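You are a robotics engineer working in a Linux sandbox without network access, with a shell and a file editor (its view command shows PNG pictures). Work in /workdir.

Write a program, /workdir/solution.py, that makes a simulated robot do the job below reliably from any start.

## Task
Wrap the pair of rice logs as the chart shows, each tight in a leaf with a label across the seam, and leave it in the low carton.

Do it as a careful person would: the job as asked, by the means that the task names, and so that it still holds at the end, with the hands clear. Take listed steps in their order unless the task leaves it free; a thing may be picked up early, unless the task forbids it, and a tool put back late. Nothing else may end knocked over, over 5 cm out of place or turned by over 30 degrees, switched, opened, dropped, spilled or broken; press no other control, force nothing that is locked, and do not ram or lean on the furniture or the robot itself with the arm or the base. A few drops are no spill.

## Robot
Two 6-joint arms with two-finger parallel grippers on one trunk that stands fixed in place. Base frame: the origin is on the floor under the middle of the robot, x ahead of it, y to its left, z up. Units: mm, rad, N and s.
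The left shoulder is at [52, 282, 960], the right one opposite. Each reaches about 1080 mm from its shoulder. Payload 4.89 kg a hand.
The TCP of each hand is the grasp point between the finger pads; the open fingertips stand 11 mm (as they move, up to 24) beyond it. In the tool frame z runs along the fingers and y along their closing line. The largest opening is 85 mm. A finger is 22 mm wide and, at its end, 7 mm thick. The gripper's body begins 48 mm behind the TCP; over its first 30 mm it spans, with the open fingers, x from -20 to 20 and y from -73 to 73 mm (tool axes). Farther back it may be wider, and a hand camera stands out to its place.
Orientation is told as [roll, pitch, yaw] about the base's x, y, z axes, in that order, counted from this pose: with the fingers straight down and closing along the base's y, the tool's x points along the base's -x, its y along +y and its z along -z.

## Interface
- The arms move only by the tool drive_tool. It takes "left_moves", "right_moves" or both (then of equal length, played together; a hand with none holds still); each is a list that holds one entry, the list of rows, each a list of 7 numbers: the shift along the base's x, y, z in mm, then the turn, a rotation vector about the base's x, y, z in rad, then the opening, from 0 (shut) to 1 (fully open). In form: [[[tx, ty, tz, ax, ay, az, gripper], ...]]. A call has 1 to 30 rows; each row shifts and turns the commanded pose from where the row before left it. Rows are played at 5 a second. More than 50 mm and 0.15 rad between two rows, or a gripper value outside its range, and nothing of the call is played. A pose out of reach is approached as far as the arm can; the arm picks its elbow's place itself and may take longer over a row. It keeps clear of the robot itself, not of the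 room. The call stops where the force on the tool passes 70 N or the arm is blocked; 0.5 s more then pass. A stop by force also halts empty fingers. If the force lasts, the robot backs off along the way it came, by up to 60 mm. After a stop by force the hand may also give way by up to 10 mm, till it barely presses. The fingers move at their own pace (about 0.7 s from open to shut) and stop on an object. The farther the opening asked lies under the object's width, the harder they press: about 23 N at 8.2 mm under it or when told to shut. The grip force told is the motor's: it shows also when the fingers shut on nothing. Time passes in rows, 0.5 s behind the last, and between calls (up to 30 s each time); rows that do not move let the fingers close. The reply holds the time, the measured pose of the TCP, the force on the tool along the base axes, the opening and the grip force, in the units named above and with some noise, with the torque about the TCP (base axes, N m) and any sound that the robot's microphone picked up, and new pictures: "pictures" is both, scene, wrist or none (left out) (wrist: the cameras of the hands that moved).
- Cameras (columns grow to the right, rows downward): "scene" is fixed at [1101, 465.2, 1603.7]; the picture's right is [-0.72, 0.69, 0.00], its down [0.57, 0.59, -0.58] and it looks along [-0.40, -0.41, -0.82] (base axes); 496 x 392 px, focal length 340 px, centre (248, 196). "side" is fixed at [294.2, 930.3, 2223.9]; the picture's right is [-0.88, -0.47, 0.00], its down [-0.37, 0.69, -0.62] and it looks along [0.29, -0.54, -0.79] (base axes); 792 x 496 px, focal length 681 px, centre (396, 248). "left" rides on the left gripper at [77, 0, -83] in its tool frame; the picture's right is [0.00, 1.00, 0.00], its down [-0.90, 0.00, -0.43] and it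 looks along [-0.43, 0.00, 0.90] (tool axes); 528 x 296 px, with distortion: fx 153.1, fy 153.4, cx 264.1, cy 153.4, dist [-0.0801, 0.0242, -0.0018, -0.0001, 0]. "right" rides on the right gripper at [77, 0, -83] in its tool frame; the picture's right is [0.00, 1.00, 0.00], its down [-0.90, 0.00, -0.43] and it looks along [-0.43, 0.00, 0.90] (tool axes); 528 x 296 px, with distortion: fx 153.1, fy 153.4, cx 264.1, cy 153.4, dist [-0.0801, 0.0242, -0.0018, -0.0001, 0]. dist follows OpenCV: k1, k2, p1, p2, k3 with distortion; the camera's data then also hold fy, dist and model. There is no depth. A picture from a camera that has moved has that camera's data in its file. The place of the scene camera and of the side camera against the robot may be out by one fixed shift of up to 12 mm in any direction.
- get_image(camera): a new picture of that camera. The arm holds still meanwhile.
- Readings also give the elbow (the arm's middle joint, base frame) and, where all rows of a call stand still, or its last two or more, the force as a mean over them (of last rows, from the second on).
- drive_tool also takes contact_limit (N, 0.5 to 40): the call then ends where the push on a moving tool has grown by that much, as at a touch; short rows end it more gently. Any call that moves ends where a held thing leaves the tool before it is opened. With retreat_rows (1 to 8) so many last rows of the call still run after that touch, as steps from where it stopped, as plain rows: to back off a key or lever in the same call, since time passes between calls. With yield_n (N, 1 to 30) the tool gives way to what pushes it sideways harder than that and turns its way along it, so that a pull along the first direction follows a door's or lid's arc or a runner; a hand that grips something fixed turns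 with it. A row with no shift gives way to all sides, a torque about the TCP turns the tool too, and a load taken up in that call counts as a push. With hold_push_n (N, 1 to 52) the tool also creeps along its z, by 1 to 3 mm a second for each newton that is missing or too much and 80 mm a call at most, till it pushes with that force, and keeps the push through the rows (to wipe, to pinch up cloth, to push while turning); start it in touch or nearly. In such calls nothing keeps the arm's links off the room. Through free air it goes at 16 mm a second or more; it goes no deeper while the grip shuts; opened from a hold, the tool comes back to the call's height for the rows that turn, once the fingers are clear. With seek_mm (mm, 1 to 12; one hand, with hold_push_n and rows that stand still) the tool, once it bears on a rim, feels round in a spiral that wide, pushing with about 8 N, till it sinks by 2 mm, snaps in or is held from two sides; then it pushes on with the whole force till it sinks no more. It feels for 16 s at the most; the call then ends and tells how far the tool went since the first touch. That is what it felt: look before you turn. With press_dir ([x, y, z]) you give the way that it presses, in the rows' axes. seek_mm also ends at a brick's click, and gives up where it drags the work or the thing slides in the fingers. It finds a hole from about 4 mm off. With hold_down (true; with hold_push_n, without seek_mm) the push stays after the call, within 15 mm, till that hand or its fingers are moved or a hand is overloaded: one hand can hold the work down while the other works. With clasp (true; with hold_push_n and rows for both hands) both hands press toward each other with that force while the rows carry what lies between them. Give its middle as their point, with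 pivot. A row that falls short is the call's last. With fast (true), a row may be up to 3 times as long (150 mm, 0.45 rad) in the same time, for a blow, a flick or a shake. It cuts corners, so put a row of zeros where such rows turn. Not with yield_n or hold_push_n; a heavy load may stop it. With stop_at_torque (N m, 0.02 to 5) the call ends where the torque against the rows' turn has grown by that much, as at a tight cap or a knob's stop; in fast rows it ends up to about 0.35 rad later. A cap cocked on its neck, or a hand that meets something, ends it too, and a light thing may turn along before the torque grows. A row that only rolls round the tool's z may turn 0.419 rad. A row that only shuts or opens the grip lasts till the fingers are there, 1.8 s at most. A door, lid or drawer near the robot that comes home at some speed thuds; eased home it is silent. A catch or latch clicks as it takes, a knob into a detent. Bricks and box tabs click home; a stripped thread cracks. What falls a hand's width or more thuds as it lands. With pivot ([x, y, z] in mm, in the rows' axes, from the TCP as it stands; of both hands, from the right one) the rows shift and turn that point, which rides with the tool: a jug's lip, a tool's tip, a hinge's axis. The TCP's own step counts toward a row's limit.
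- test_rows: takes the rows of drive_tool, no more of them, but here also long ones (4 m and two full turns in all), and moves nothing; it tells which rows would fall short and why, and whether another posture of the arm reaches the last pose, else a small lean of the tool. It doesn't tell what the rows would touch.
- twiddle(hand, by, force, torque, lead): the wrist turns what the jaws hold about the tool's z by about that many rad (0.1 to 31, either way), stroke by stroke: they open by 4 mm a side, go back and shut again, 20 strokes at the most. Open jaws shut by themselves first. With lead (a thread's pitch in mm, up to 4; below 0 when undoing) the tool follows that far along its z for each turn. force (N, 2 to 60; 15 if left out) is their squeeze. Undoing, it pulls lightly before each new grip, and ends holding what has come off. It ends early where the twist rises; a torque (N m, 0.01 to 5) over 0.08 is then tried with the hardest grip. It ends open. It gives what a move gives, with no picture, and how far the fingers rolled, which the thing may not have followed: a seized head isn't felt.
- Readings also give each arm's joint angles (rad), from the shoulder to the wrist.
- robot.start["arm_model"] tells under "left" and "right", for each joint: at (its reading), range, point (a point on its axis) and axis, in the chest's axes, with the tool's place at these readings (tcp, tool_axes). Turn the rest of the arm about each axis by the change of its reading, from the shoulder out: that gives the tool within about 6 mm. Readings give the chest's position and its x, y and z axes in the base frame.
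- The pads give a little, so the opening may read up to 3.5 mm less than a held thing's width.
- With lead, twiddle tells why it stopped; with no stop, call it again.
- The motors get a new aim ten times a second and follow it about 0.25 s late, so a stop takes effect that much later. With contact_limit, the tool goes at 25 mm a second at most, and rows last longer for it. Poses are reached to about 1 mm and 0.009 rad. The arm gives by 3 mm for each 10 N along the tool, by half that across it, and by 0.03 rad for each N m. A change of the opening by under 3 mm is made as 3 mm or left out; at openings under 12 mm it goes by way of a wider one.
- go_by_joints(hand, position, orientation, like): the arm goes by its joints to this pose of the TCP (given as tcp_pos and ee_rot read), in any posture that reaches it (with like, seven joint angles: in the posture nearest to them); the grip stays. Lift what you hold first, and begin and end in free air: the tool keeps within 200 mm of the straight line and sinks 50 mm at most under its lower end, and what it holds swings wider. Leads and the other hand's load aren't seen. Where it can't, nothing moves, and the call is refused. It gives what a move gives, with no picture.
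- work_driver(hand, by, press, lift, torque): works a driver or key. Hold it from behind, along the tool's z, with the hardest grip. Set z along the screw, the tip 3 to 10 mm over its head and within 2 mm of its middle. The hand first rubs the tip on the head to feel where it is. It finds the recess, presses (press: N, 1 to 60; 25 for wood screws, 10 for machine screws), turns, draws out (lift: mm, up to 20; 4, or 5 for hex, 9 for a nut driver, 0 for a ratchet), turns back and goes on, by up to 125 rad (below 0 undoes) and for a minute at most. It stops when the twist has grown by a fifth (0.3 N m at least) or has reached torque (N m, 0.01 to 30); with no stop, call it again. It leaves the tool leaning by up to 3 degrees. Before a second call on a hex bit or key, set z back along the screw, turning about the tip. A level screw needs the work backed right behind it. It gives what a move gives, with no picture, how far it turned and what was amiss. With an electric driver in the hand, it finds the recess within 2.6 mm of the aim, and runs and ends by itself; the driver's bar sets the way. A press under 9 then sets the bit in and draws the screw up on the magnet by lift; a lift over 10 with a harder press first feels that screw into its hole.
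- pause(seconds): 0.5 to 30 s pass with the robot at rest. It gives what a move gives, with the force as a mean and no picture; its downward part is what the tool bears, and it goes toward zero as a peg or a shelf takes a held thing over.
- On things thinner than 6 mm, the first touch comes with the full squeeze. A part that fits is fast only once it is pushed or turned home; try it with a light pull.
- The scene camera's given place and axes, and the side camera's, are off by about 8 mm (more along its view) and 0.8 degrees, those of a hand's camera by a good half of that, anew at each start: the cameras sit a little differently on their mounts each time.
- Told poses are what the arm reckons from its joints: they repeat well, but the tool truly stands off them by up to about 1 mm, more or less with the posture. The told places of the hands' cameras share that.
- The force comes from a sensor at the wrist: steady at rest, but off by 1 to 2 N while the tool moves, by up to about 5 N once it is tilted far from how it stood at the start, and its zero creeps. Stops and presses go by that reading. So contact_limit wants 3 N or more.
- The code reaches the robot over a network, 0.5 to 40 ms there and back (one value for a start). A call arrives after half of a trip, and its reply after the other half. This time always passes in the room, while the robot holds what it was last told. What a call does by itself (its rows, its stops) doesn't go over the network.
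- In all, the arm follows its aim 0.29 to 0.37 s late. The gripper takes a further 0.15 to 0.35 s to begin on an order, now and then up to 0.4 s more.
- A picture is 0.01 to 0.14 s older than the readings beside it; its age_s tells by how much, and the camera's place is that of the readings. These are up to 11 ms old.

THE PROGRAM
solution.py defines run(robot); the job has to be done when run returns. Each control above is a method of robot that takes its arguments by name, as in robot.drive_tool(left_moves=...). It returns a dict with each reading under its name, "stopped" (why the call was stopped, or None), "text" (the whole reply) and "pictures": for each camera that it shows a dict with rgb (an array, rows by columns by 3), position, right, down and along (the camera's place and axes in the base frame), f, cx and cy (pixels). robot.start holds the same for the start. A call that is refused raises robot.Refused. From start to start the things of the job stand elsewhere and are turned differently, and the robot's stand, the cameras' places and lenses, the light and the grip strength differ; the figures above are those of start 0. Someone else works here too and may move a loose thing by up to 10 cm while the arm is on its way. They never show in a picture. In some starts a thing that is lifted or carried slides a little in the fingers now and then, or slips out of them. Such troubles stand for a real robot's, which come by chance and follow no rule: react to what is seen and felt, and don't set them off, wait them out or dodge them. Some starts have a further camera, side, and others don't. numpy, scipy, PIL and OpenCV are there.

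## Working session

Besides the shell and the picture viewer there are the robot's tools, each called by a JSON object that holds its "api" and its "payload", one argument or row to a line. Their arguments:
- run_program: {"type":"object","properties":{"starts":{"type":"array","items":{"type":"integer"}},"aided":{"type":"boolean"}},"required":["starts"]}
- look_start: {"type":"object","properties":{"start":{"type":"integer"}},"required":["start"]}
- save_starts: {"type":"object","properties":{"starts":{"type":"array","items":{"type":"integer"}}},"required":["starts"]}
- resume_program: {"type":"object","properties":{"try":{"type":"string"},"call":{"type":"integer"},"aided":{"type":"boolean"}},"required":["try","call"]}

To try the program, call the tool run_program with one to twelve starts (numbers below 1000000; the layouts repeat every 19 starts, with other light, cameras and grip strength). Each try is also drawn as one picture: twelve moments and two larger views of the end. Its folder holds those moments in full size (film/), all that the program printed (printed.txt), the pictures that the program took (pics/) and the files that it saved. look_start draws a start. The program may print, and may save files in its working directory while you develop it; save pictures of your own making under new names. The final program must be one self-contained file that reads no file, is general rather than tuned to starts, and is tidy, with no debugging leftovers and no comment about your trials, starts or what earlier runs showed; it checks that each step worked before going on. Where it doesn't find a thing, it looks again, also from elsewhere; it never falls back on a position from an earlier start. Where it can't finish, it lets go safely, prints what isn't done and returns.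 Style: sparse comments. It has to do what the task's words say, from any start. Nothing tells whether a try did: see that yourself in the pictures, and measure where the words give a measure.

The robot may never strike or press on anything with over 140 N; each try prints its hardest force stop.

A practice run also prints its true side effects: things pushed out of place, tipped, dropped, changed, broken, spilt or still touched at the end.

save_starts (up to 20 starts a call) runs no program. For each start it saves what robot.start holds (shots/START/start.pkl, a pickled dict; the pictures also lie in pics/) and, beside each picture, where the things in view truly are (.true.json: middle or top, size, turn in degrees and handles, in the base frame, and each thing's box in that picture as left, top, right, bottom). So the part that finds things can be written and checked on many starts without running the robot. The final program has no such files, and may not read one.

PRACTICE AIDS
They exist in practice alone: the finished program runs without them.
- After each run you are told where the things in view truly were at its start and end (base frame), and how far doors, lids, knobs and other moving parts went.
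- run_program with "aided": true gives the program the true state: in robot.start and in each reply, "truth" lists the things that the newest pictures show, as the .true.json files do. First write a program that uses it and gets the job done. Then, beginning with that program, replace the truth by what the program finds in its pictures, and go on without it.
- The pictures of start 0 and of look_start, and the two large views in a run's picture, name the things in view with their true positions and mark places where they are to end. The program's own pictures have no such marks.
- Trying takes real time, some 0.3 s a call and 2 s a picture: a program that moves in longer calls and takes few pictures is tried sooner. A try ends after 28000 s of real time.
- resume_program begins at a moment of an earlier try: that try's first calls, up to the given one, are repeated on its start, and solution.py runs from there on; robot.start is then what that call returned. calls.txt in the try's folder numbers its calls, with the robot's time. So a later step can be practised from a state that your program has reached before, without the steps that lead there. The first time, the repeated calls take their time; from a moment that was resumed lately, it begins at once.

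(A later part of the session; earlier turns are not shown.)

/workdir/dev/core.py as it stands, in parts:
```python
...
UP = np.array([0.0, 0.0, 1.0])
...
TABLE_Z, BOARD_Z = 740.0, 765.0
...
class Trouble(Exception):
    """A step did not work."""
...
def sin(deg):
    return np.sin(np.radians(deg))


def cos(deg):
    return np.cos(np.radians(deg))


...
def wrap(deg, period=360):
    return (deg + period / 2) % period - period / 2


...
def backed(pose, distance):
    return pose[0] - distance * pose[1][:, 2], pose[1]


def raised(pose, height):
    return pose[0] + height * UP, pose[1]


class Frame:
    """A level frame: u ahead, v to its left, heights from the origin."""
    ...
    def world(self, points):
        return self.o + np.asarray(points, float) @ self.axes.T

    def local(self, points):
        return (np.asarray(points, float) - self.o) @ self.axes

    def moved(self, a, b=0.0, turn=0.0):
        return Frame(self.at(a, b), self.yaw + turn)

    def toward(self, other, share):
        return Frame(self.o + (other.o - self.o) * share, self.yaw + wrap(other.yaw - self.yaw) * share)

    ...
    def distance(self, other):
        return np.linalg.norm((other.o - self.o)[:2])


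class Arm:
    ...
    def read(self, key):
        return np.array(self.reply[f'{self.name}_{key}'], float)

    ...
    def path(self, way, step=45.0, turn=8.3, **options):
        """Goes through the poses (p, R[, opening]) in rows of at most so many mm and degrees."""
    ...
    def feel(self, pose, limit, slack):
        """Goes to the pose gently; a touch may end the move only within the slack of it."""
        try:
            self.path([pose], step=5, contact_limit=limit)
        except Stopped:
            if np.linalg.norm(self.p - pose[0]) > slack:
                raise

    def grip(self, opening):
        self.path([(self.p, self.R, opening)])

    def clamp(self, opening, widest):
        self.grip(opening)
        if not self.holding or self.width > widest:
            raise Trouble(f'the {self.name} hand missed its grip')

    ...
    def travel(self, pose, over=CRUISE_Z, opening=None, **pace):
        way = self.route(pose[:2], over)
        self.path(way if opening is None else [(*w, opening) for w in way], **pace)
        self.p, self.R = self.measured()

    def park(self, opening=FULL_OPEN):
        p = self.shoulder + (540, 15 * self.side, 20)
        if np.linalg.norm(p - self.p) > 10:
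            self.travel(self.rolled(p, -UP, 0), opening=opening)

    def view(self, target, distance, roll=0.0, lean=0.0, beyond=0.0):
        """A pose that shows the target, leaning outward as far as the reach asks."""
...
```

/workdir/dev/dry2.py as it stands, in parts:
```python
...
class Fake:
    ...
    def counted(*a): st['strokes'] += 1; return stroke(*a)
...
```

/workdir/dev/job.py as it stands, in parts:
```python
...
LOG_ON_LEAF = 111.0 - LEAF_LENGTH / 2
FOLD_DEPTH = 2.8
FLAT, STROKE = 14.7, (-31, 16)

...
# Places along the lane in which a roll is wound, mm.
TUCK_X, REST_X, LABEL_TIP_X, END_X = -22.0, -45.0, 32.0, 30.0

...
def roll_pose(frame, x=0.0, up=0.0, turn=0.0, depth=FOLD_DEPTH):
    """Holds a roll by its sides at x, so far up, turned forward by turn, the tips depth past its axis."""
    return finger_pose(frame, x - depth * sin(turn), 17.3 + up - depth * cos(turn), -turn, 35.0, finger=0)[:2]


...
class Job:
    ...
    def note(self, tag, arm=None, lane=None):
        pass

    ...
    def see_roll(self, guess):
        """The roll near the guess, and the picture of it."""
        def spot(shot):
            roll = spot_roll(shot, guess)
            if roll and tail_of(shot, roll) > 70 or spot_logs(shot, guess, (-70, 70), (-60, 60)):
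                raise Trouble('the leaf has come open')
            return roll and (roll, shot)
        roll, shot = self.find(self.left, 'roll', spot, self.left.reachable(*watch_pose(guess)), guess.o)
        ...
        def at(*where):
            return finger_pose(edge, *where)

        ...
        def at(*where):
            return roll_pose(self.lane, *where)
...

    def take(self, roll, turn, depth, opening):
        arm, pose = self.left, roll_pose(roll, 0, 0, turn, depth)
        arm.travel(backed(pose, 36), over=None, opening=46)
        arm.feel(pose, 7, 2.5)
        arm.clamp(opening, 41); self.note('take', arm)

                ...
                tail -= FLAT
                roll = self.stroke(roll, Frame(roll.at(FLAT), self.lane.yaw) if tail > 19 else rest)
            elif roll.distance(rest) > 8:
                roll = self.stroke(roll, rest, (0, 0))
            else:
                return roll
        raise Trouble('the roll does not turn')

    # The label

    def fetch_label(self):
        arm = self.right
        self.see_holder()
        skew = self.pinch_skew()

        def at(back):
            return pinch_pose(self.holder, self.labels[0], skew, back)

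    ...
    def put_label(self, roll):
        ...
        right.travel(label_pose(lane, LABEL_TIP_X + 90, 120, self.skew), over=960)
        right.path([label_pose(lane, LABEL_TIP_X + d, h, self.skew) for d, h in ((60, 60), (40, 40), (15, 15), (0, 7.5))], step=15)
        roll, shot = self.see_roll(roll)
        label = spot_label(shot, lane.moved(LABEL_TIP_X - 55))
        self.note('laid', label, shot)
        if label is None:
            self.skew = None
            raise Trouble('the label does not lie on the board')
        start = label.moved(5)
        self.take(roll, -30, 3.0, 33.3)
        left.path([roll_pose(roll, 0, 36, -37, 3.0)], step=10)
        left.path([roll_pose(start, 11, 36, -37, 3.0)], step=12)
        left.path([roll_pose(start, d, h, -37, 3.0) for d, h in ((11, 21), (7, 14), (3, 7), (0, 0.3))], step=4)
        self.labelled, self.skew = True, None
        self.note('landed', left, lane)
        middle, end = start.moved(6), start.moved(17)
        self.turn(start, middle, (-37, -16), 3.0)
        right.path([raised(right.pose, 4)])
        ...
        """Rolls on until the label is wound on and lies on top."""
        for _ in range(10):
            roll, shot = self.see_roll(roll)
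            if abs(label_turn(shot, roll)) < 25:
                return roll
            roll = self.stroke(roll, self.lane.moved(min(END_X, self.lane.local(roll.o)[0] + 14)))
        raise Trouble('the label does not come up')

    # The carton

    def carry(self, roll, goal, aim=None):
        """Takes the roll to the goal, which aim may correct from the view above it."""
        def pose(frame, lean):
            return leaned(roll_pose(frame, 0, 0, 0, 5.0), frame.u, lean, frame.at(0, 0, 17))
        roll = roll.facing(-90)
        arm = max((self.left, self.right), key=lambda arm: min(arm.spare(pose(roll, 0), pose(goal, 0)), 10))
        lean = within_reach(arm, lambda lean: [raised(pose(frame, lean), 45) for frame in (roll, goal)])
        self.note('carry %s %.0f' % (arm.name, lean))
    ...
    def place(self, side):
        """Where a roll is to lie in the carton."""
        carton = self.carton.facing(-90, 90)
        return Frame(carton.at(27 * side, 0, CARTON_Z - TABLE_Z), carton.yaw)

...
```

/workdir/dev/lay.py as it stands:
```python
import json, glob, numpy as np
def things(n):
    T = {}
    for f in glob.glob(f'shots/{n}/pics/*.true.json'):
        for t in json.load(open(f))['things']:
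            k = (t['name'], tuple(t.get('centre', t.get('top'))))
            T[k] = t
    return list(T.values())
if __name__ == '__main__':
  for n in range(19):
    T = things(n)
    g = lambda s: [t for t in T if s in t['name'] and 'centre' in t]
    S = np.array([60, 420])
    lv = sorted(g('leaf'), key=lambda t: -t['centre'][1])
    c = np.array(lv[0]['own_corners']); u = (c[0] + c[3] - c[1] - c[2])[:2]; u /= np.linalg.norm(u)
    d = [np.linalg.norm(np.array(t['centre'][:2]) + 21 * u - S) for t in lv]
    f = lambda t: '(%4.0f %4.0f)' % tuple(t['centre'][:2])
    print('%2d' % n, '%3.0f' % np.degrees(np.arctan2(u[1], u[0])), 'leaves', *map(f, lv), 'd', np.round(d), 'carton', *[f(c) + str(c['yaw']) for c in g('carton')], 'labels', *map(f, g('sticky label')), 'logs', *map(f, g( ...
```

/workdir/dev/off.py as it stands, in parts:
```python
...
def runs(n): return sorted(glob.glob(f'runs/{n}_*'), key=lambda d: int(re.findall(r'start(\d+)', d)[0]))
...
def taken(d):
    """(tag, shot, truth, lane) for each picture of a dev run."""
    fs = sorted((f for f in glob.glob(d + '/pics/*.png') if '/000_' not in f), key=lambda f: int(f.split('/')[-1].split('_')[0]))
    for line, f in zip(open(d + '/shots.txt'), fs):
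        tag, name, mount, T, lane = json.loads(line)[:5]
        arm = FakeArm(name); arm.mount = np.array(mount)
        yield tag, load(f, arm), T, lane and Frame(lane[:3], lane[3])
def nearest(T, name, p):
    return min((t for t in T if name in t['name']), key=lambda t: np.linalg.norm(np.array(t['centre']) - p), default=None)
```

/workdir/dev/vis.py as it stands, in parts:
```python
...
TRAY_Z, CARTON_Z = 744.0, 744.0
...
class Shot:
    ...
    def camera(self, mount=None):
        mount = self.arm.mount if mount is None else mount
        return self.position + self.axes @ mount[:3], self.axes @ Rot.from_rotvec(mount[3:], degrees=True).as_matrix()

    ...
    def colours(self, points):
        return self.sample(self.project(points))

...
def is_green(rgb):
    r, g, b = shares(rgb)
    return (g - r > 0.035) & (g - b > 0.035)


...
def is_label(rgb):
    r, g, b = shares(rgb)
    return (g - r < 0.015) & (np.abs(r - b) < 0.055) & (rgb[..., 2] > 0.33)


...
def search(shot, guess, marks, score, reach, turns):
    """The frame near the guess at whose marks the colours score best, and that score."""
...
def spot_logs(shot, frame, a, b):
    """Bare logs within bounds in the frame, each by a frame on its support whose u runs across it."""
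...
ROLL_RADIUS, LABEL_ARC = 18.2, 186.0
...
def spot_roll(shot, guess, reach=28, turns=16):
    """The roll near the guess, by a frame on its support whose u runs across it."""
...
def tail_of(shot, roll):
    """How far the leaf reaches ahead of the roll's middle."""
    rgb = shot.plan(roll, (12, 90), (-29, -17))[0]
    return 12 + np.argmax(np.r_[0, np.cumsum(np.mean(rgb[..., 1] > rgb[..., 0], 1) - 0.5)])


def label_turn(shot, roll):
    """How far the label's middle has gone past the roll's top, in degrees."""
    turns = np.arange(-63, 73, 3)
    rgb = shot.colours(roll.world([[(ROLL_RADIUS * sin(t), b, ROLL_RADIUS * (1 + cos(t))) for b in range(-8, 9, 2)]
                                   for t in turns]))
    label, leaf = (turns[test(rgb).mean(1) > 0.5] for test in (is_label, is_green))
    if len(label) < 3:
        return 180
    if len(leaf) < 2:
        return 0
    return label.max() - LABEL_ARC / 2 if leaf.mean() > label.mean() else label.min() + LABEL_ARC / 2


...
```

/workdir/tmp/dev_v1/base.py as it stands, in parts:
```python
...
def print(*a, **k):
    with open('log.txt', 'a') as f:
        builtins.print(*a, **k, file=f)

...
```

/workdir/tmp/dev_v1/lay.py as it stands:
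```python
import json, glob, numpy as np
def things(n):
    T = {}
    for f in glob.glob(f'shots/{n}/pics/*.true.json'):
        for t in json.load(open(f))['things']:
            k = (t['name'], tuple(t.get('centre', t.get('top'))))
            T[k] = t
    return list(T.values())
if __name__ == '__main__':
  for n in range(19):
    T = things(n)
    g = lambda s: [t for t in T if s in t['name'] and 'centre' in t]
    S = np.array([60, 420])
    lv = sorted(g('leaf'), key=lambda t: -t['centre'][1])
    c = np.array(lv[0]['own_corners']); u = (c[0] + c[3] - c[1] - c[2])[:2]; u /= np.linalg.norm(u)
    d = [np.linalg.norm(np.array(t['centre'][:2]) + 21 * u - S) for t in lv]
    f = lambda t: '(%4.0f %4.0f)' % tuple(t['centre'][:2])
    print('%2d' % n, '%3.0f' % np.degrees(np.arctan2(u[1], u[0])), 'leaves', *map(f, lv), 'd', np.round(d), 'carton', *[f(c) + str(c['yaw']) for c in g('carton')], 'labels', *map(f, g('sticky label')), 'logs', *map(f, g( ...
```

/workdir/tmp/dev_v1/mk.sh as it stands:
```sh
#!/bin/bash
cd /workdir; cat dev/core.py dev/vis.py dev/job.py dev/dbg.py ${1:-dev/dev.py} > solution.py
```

```bash
cd /workdir; cp dev/job.py tmp/job_028.py; python3 - <<'E'
import re
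p='dev/job.py'; s=open(p).read()
def rep(a,b):
    global s
    assert s.count(a)==1,(s.count(a),a)
    s=s.replace(a,b)
rep("FOLD_DEPTH = 2.8\nFLAT, STROKE = 14.7, (-31, 16)","FOLD_DEPTH, GRIP_DEPTH = 2.8, 4.3\nFLAT, STROKE = 14.7, (-26, 19)")
rep("-22.0, -45.0, 32.0, 30.0","-22.0, -46.0, 38.0, 32.0")
rep("""            roll = spot_roll(shot, guess)
            if roll and tail_of(shot, roll) > 70 or spot_logs(shot, guess, (-70, 70), (-60, 60)):
                raise Trouble('the leaf has come open')
""","""            if spot_logs(shot, guess, (-70, 70), (-60, 60)):
                raise Trouble('the leaf has come open')
            roll = spot_roll(shot, guess)
""")
a=s.index("    def take(self, roll, turn, depth, opening):"); b=s.index("    # The label\n")
s=s[:a]+'''    def take(self, roll, turn):
        arm, pose = self.left, roll_pose(roll, 0, 0, turn, GRIP_DEPTH)
        arm.travel(backed(pose, 36), over=None, opening=46)
        arm.feel(pose, 7, 2.5)
        arm.clamp(33.3, 41); self.note('take', arm)

    def turn(self, start, end, turns):
        """Turns the held roll between two angles while it goes from one frame to the other."""
        count = int(max(abs(turns[1] - turns[0]) / 7, start.distance(end) / 6)) + 1
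        self.left.path([roll_pose(start.toward(end, t), 0, 0, np.interp(t, (0, 1), turns), GRIP_DEPTH)
                        for t in np.linspace(0, 1, count + 1)[1:]])

    def release(self, arm):
        arm.grip(44)
        arm.path([backed(arm.pose, 30)], step=15)

    def stroke(self, roll, goal, turns=STROKE, aside=0.0):
        """Rolls on by one of the log's flats, holding the roll so far from its middle. Tells where to look for it."""
        if abs(wrap(roll.yaw - goal.yaw)) < 4:
            roll = Frame(roll.o, goal.yaw)
        try:
            self.take(roll.moved(0, -aside), turns[0])
            self.turn(roll.moved(0, -aside), goal.moved(0, -aside), turns)
        except Trouble as trouble:
            print('A stroke failed:', trouble)
            goal = Frame((*self.left.p[:2], BOARD_Z), roll.yaw).moved(0, aside)
        self.release(self.left)
        return goal

    def tighten(self, roll):
        """Rolls on until half a label's length of leaf is left, and draws the roll back from the label's place."""
        rest = self.lane.moved(REST_X)
        for _ in range(7):
            roll, shot = self.see_roll(roll)
            tail = tail_of(shot, roll)
            if tail > 70:
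                raise Trouble('the leaf has come open')
            if tail > 29:
                roll = self.stroke(roll, Frame(roll.at(FLAT), self.lane.yaw) if tail > 29 + FLAT else rest)
            elif roll.distance(rest) > 8:
                roll = self.stroke(roll, rest, (0, 0))
            else:
                return roll
        raise Trouble('the roll does not turn')

'''+s[b:]
a=s.index("        start = label.moved(5)\n"); b=s.index("    # The carton\n")
s=s[:a]+'''        start, end = label.moved(5), label.moved(10.5)
        self.take(roll, STROKE[0])
        left.path([roll_pose(roll, 0, 36, -33, GRIP_DEPTH)], step=10)
        left.path([roll_pose(start, 17, 36, -33, GRIP_DEPTH)], step=12)
        left.path([roll_pose(start, 0, 0.3, -33, GRIP_DEPTH)], step=4)
        self.labelled, self.skew = True, None
        self.note('landed', left, lane)
        self.turn(start, end, (-33, -16))
        right.path([raised(right.pose, 4)])
        right.grip(14)
        right.path([(right.p + 20 * lane.u + 8 * UP, right.R)], step=2)
        right.path([(right.p + 100 * lane.u + 80 * UP, right.R)])
        self.release(left)
        right.park()
        return end

    def wind(self, roll):
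        """Rolls on until the label is wound on and lies on top. The fingers keep beside it while its glue is bare."""
        for _ in range(12):
            roll, shot = self.see_roll(roll)
            turn = label_turn(shot, roll)
            if abs(turn) < 25:
                return roll
            ahead = self.lane.local(roll.o)[0] + FLAT
            if turn == 180 and ahead < END_X + 8:
                roll = self.stroke(roll, Frame(roll.at(FLAT), self.lane.yaw), aside=28.5)
            else:
                roll = self.stroke(roll, self.lane.moved(min(END_X, ahead)))
        raise Trouble('the label does not come up')

'''+s[b:]
open(p,'w').write(s)
E
cat dev/off.py; cat dev/dry2.py | head -70; grep -l "turn" runs/02[67]*/log.txt
```

```text
import sys, json, glob, pickle, re
sys.path.insert(0, 'dev')
from lay import things
for f in ('core', 'vis'): exec(open(f'dev/{f}.py').read())
class FakeArm:
    def __init__(s, name): s.name = name; s.mount = np.zeros(6)
def load(f, arm):
    p = json.load(open(f[:-4] + '.json')); p['rgb'] = cv2.imread(f)[..., ::-1]
    s = Shot(arm, p); s.file = f
    return s
def shots_of(d):
    arms = {n: FakeArm(n) for n in ('left', 'right')}
    tags = [l.split()[1] for l in open(glob.glob(d + '/**/log.txt', recursive=True)[0]) if l.startswith('shot')]
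    fs = sorted((f for f in glob.glob(d + '/pics/*.png') if '/000_' not in f), key=lambda f: int(f.split('/')[-1].split('_')[0]))
    out = {}
    for t, f in zip(tags, fs):
        n = f[:-4].split('_')[-1]
        out.setdefault((n, t), []).append(load(f, arms[n]))
    return arms, out
def true_of(d, name):
    n = int(re.findall(r'start(\d+)', d)[0]) % 19
    return [t for t in things(n) if name in t['name'] and 'centre' in t]
def runs(n): return sorted(glob.glob(f'runs/{n}_*'), key=lambda d: int(re.findall(r'start(\d+)', d)[0]))
np.set_printoptions(precision=1, suppress=True, linewidth=200)
def calibrated(d):
    arms, S = shots_of(d)
    lv = spot_leaves(S['left', 'survey'][0])
    for n in arms:
        if (n, 'cal') in S: align(S[n, 'cal'] + S[n, 'survey'][:1], lv, leaf_outline, LEAFY, (12, 6, 3, 2), True)
    return arms, S
def true_holder(d):
    k = np.array([t['own_corners'] for t in true_of(d, 'sticky label')])
    top = k[:, :2].mean((0, 1)); foot = k[:, 2:].mean((0, 1))
    across = k[1].mean(0) - k[0].mean(0)
    across *= np.sign(across[0])
    return Frame((*top[:2], 0), heading(across) + 90), top, foot
def taken(d):
    """(tag, shot, truth, lane) for each picture of a dev run."""
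    fs = sorted((f for f in glob.glob(d + '/pics/*.png') if '/000_' not in f), key=lambda f: int(f.split('/')[-1].split('_')[0]))
    for line, f in zip(open(d + '/shots.txt'), fs):
        tag, name, mount, T, lane = json.loads(line)[:5]
        arm = FakeArm(name); arm.mount = np.array(mount)
        yield tag, load(f, arm), T, lane and Frame(lane[:3], lane[3])
def nearest(T, name, p):
    return min((t for t in T if name in t['name']), key=lambda t: np.linalg.norm(np.array(t['centre']) - p), default=None)
# kinematic dry run with the finders replaced by the truth
import sys, pickle, numpy as np
sys.path.insert(0, 'dev')
from lay import things
ns = {}
for f in ('core', 'vis', 'job', 'kin'): exec(open(f'dev/{f}.py').read(), ns)
globals().update({k: v for k, v in ns.items() if not k.startswith('__')})
np.set_printoptions(precision=1, suppress=True, linewidth=200)
class Fake:
    class Refused(Exception): pass
    def __init__(s, n):
        s.start = pickle.load(open(f'shots/{n}/start.pkl', 'rb'))
        s.k = {a: Kin(s.start, a) for a in ('left', 'right')}
        s.q = {a: s.k[a].q0.copy() for a in s.k}
        s.p = {a: np.array(s.start[a + '_tcp_pos'], float) for a in s.k}
        s.R = {a: Rot.from_euler('xyz', s.start[a + '_ee_rot']).as_matrix() @ TOOL_DOWN for a in s.k}
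        s.w = {a: 85 for a in s.k}; s.t = 0; s.n = 0; s.arm = {a: Arm(s, a) for a in s.k}; s.worst = (99,); s.close = (999,)
    def reply(s):
        r = dict(s.start); r['stopped'] = None; r['t'] = s.t
        for a in s.k: r[a + '_tcp_pos'] = s.p[a]; r[a + '_ee_rot'] = Rot.from_matrix(s.R[a] @ TOOL_DOWN).as_euler('xyz')
        for a in s.k: r[a + '_gripper_width'] = s.w[a] + 1; r[a + '_gripper_force'] = 5
        return r
    def get_image(s, camera): return s.reply()
    def drive_tool(s, **kw):
        import inspect
        where = [f.function for f in inspect.stack(0)[2:5]]
        s.n += 1
        for a in s.k:
            for row in kw.get(a + '_moves', [[]])[0]:
                assert np.linalg.norm(row[:3]) <= 50 and np.linalg.norm(row[3:6]) <= 0.15 and 0 <= row[6] <= 1
                s.w[a] = row[6] * 85; s.p[a] = s.p[a] + row[:3]; s.R[a] = Rot.from_rotvec(row[3:6]).as_matrix() @ s.R[a]; s.t += 0.2
                sp = s.arm[a].spare((s.p[a], s.R[a])); roll = s.arm[a].roll_of(s.p[a], s.R[a])
                s.worst = min(s.worst, (round(sp), a, where))
                if abs(roll) > 170: print('ROLL', a, where, roll)
                seg = lambda n: s.p[n] - np.linspace(0, 300, 11)[:, None] * s.R[n][:, 2]
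                s.close = min(s.close, (round(np.linalg.norm(seg('left')[2:, None] - seg('right')[2:], axis=2).min()), a, where))
        s.t += 0.5
        return s.reply()
def go(n):
    T = things(n); get = lambda s: [t for t in T if s in t['name'] and 'centre' in t]
    uniq = lambda L: [t for i, t in enumerate(L) if all(np.linalg.norm(np.array(t['centre']) - u['centre']) > 5 for u in L[:i])]
    lv = [Frame(t['centre'], heading(np.array(t['own_corners'])[[0, 3]].sum(0) - np.array(t['own_corners'])[[1, 2]].sum(0))) for t in sorted(uniq(get('leaf')), key=lambda t: -t['centre'][1])]
    logs = [Frame((*t['centre'][:2], 744), t['yaw']) for t in uniq(get('log'))]
    k = np.array([t['own_corners'] for t in uniq(get('sticky label'))]); across = k[1].mean(0) - k[0].mean(0); across *= np.sign(across[0])
    holder = Frame((*k[:, :2].mean((0, 1))[:2], 740), heading(across) + 90)
    c = get('carton')[0]
    fake = Fake(n); job = ns['Job'](fake)
    st = dict(strokes=0)
    def sl(shot, frame, a, b):
        if a == (-70, 70): return []
        return list(logs[len(job.packed):]) if frame.o[2] < 750 else [frame.moved(ns['LOG_ON_LEAF'])]
    def sh(*a): return holder, list(LABEL_PLACES[len(job.packed):])
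    def sb(shot, guess): return guess
    sh.fit = (0, 0); sb.fit = 0
    out = []
    stroke = job.stroke
    def counted(*a): st['strokes'] += 1; return stroke(*a)
    job.stroke = counted
    job.look = lambda *a: None
    ns.update(spot_leaves=lambda s: lv[len(job.packed):], align=lambda s, f, *a, **k: (f, 1), spot_logs=sl, spot_carton=lambda *a: Frame((*c['centre'][:2], 740), c['yaw']),
              spot_blue=lambda s: holder, spot_holder=sh, spot_roll=lambda s, g, *a: g, spot_board=sb, supported=lambda s, b, t: t, spot_label=lambda s, g: g,
              tail_of=lambda *a: (41, 26, 17, 17, 17, 17)[st['strokes'] % 6], label_turn=lambda *a: 180 if st['strokes'] % 6 else 0,
              print=lambda *a, **k: out.append(a))
    job.note = lambda tag, *a: out.append((tag,)) if tag.split()[0] in ('spare',) else None
    job.run()
    print(n, 't%.0f' % fake.t, fake.n, fake.worst, fake.close, '\n    ', *[' '.join(map(str, o)) + ';' for o in out])
for n in (map(int, sys.argv[1:]) if sys.argv[1:] else range(19)): go(n)
runs/026_start211/log.txt
runs/026_start216/log.txt
runs/026_start224/log.txt
runs/026_start228/log.txt
runs/027_start210/log.txt
runs/027_start224/log.txt
runs/027_start228/log.txt
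```

```bash
cd /workdir; python3 - <<'E'
p='dev/job.py'; s=open(p).read()
a=s.index("            ahead = self.lane.local(roll.o)[0] + FLAT\n"); b=s.index("        raise Trouble('the label does not come up')")
s=s[:a]+'''            goal = self.lane.moved(min(END_X, self.lane.local(roll.o)[0] + FLAT))
            roll = self.stroke(roll, goal, aside=28.5 if turn == 180 else 0)
'''+s[b:]
open(p,'w').write(s)
E
cat > tmp/t5.py <<'E'
exec(open('dev/off.py').read())
for d in runs('026') + runs('027') + runs('031'):
    for tag, shot, T, lane in taken(d):
        if tag not in ('roll', 'packed roll') or not lane: continue
        eye = shot.camera()[0]
        log = nearest(T, 'log', shot.position + shot.axes[:, 2] * 150); lab = nearest(T, 'sticky label', np.array(log['centre']))
        if lab is None or np.linalg.norm(np.array(lab['centre']) - log['centre']) > 18: continue
        roll = spot_roll(shot, Frame((*log['centre'][:2], BOARD_Z if tag == 'roll' else CARTON_Z), lane.yaw))
        if not roll: print('none'); continue
        c = roll.local(lab['own_corners']) - roll.local(log['centre'])
        ends = [np.degrees(np.arctan2(c[i, 0].mean(), c[i, 2].mean())) for i in ([2, 3], [0, 1])]
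        turns = np.arange(-90, 106, 5)
        rgb = shot.colours(roll.world([[(ROLL_RADIUS * sin(t), b, ROLL_RADIUS * (1 + cos(t))) for b in range(-8, 9, 2)] for t in turns]))
        st = ''.join('L' if is_label(r).mean() > .5 else 'g' if is_green(r).mean() > .5 else '.' for r in rgb)
        print(d[-3:], tag[:4], 'eye', roll.local(eye).round(0), 'lead %4.0f' % ends[0], 'trail %4.0f' % ends[1], st[:18] + '|' + st[18:], label_turn(shot, roll))
E
python3 tmp/t5.py
```

```text
216 roll eye [ 20. -91. 163.] lead  -94 trail  120 ........gggggggggg|ggggggggggggg......... 180
216 roll eye [ 17. -89. 162.] lead  -48 trail  136 LLLLLLLL.ggggggggg|ggggggggggggg......... -144.0
216 roll eye [ 17. -90. 163.] lead   -9 trail  169 LLLLLLLLLLLLLLLLLL|gggggggggggggg........ -99.0
216 roll eye [ 14. -91. 161.] lead   40 trail -145 LLLLLLLLLLLLLLLLLL|LLLLLLLLLL.gggg......g -45.0
216 roll eye [ 14. -90. 162.] lead   99 trail  -85 LLLLLLLLLLLLLLLLLL|LLLLLLLLLLLLLLLLLLLLLL 0
216 roll eye [  42. -115.  175.] lead   99 trail  -85 LLLLLLLLLLLLLLLLLL|LLLLLLLLLLLLLLLLLLLLLL 0
216 pack eye [ 17. -92. 199.] lead   96 trail  -87 LLLLLLLLLLLLLLLLLL|LLLLLLLLLLLLLLLLLLLLLL 0
216 roll eye [ 13. -88. 163.] lead -105 trail  115 .......ggggggggggg|ggggggggggggg......... 180
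216 roll eye [ 16. -89. 162.] lead  -55 trail  132 LLL.LLL.gggggggggg|ggggggggggggg....LLLL. 180
216 roll eye [ 17. -88. 162.] lead  -13 trail  161 LLLLLLLLLLLLLLLL.g|gggggggggggg.......... -108.0
216 roll eye [ 17. -90. 163.] lead   38 trail -146 LLLLLLLLLLLLLLLLLL|LLLLLLLLLL.gggg....... -48.0
216 roll eye [ 14. -88. 162.] lead   94 trail  -87 LLLLLLLLLLLLLLLLLL|LLLLLLLLLLLLLLLLLLLLLL 0
216 roll eye [ 19. -93. 174.] lead   94 trail  -87 LLLLLLLLLLLLLLLLLL|LLLLLLLLLLLLLLLLLLLLLL 0
216 pack eye [ 16. -92. 200.] lead   94 trail  -92 LLLLLLLLLLLLLLLLLL|LLLLLLLLLLLLLLLLLLLLLL 0
228 roll eye [ 18. -89. 168.] lead -102 trail  111 LLLLLL..gggggggggg|gggggggggggggggggggggg 180
228 roll eye [ 19. -88. 168.] lead  -66 trail  140 .LLLL...gggggggggg|gggggggggggg.......... 180
228 roll eye [ 23. -90. 167.] lead  -54 trail  147 LLLLLLLLL..ggggggg|ggggggggggggg......... -141.0
228 roll eye [ 14. -90. 169.] lead    2 trail -154 LLLLLLLLLLLLLLLLLL|LLL.gggggggggggggggggg -84.0
228 roll eye [ 12. -89. 168.] lead   47 trail  -99 LLLLLLLLLLLLLLLLLL|LLLLLLLLLLLLLLLLLLLLLL 0
228 roll eye [ 26. -82. 165.] lead   47 trail  -99 LLLLLLLLLLLLLLLLLL|LLLLLLLLLLLLLLL....... 0
none
228 pack eye [-46. -97. 231.] lead    0 trail -161 ......gggggggggggg|gggggggggggggggggggggg 180
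none
210 roll eye [ 19. -90. 167.] lead  -94 trail  115 gggggggggggggggggg|gggggggggggggggg.....g 180
210 roll eye [ 19. -88. 167.] lead  -45 trail  134 .LLLLL..gggggggggg|gggggggggggggg........ 180
210 roll eye [ 19. -89. 166.] lead    4 trail  180 LLLLLLLLLLLLLLLLLL|LLgggggggggggg........ -87.0
210 roll eye [ 22. -89. 166.] lead   46 trail -135 LLLLLLLLLLLLLLLLLL|LLLLLLLLLLLLggggg.g.gg -39.0
210 roll eye [ 22. -89. 167.] lead   80 trail -108 LLLLLLLLLLLLLLLLLL|LLLLLLLLLLLLLLLLLL..LL 0
210 roll eye [ 23. -92. 163.] lead   80 trail -108 LLLLLLLLLLLLLLLLLL|LLLLLLLLLLLLLLLLLLLLLL 0
210 pack eye [ 21. -93. 189.] lead   80 trail -108 LLLLLLLLLLLLLLLLLL|LLLLLLLLLLLLLLLLLLLLLL 0
228 roll eye [ 17. -89. 168.] lead  -96 trail  120 ......gggggggggggg|gggggggggggggggggg.ggg 180
228 roll eye [ 16. -88. 167.] lead  -45 trail  132 ........gggggggggg|ggggggggggggg......... 180
228 roll eye [ 16. -90. 168.] lead   -3 trail  179 LLLLLLLLLLLLLLLLLL|L.gggggggggggg........ -90.0
228 roll eye [ 13. -88. 169.] lead   55 trail -121 LLLLLLLLLLLLLLLLLL|LLLLLLLLLLLLLLLL.....L 0
228 roll eye [ 25. -83. 165.] lead   55 trail -121 LLLLLLLLLLLLLLLLLL|LLLLLLLLLLLLLL........ 0
none
228 roll eye [ 18. -89. 169.] lead -104 trail  115 .........ggggggggg|ggggggggggggg...LLLLL. 180
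228 roll eye [ 16. -89. 167.] lead  -53 trail  131 LLLLLLLLL.gggggggg|ggggggggggggg...LLLLLL -141.0
224 roll eye [ 25. -91. 174.] lead -113 trail  100 g......ggggggggggg|gggggggggggg.......... 180
224 roll eye [ 21. -90. 173.] lead  -50 trail  133 L...LLLL.ggggggggg|gggggggggggggg........ -147.0
224 roll eye [ 24. -92. 174.] lead   -9 trail  168 LLLLLLLLLLLLLLLLL.|ggggggggggggg......... -102.0
224 roll eye [ 22. -92. 172.] lead   37 trail -146 LLLLLLLLLLLLLLLLLL|LLLLLLLLL.gggg........ -51.0
```

```bash
cd /workdir; python3 - <<'E'
p='dev/job.py'; s=open(p).read()
def rep(a,b):
    global s
    assert s.count(a)==1,(s.count(a),a)
    s=s.replace(a,b)
rep("""        for _ in range(12):
            roll, shot = self.see_roll(roll)
            turn = label_turn(shot, roll)
            if abs(turn) < 25:
""","""        turn = 0
        for _ in range(14):
            roll, shot = self.see_roll(roll)
            turn = label_turn(shot, roll, min(turn + 45, 0))
            if abs(turn) < 25:
""")
open(p,'w').write(s)
p='dev/vis.py'; s=open(p).read()
rep('''def label_turn(shot, roll):
    """How far the label's middle has gone past the roll's top, in degrees."""
    turns = np.arange(-63, 73, 3)''','''def label_turn(shot, roll, expected=0):
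    """How many degrees the label's middle has gone past the roll's top; as expected if it fills the side in view."""
    turns = np.arange(-69, 70, 3)''')
rep("""    if len(leaf) < 2:
        return 0""","""    if len(leaf) < 2:
        return max(expected, -40)""")
open(p,'w').write(s)
p='dev/dry2.py'; s=open(p).read()
rep("def counted(*a): st['strokes'] += 1; return stroke(*a)","def counted(*a, **k): st['strokes'] += 1; return stroke(*a, **k)")
open(p,'w').write(s)
E
python3 dev/dry2.py 2>&1 | cut -c1-200 | grep -v "^     spare"; dev/mk.sh
cat > dev/sum.py <<'E'
import sys, re, glob
for d in sorted(glob.glob(f'runs/{sys.argv[1]}_start*'), key=lambda d: int(d.split('start')[1])):
    L = open(d + '/printed.txt').read().split('\n') + sum((open(f).read().split('\n') for f in glob.glob(d + '/log.txt')), [])
    out, last = [], ''
    for l in L:
        l = re.sub(r'\s+', ' ', l).replace('[ ', '[')
        if l.startswith('roll'):
            m = re.search(r'tail (\d+) turn (-?\d+)', l); last = 'r%s/%s' % m.groups(); last = last.replace('/180', '')
            out.append(last)
        elif l.startswith('landed'):
            m = re.search(r'out\((-?\d+)/(-?\d+).*label\(.*\)\((-?\d+)/', l)
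            out.append('lap%d' % ((int(m[1]) + int(m[2])) / 2 - int(m[3])) if m else 'landed')
        elif l.startswith('packed'): out.append('PACKED' + l[6:l.index('|') if '|' in l else None])
        elif l.startswith('lane'): out.append('\n    ' + l.split()[-1])
        elif re.match(r'Try|A stroke|DONE|Not|.*Error|.*Trouble|.*Stopped', l): out.append('<' + l[:110] + '>')
    print(d[5:], '(%d)' % (int(d.split('start')[1]) % 19), *out)
E
```

```text
0 t391 231 (16, 'right', ['travel', 'carry', 'pack']) (139, 'right', ['grip', 'put_label', 'make_roll']) 
1 t408 237 (0, 'right', ['tuck', 'roll_up', 'wrap_log']) (139, 'right', ['grip', 'put_label', 'make_roll']) 
2 t401 234 (0, 'right', ['travel', 'put_label', 'make_roll']) (139, 'right', ['grip', 'put_label', 'make_roll']) 
3 t382 227 (0, 'left', ['travel', 'find', 'take_stock']) (139, 'right', ['grip', 'put_label', 'make_roll']) 
4 t400 233 (1, 'right', ['travel', 'put_label', 'make_roll']) (139, 'right', ['grip', 'put_label', 'make_roll']) 
5 t407 236 (9, 'left', ['lay_log', 'make_bed', 'roll_up']) (139, 'right', ['grip', 'put_label', 'make_roll']) 
6 t405 234 (0, 'right', ['fetch_label', 'put_label', 'make_roll']) (139, 'right', ['grip', 'put_label', 'make_roll']) 
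7 t395 233 (0, 'right', ['travel', 'find', 'carry']) (139, 'right', ['grip', 'put_label', 'make_roll']) 
8 t395 230 (0, 'left', ['tuck', 'roll_up', 'wrap_log']) (139, 'right', ['grip', 'put_label', 'make_roll']) 
9 t383 227 (13, 'right', ['travel', 'find', 'survey']) (139, 'right', ['grip', 'put_label', 'make_roll']) 
10 t380 226 (0, 'left', ['travel', 'find', 'pack']) (139, 'right', ['grip', 'put_label', 'make_roll']) 
11 t391 231 (0, 'right', ['fetch_label', 'put_label', 'make_roll']) (139, 'right', ['grip', 'put_label', 'make_roll']) 
12 t408 236 (5, 'left', ['travel', 'park', 'roll_up']) (139, 'right', ['grip', 'put_label', 'make_roll']) 
13 t406 235 (0, 'right', ['fetch_label', 'put_label', 'make_roll']) (139, 'right', ['grip', 'put_label', 'make_roll']) 
14 t394 232 (0, 'left', ['tuck', 'roll_up', 'wrap_log']) (139, 'right', ['grip', 'put_label', 'make_roll']) 
15 t383 228 (6, 'right', ['grip', 'put_label', 'make_roll']) (139, 'right', ['grip', 'put_label', 'make_roll']) 
16 t406 236 (5, 'right', ['travel', 'fetch_label', 'put_label']) (139, 'right', ['grip', 'put_label', 'make_roll']) 
17 t397 233 (0, 'right', ['fetch_label', 'put_label', 'make_roll']) (139, 'right', ['grip', 'put_label', 'make_roll']) 
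18 t390 229 (14, 'left', ['tuck', 'roll_up', 'wrap_log']) (139, 'right', ['grip', 'put_label', 'make_roll']) 
```

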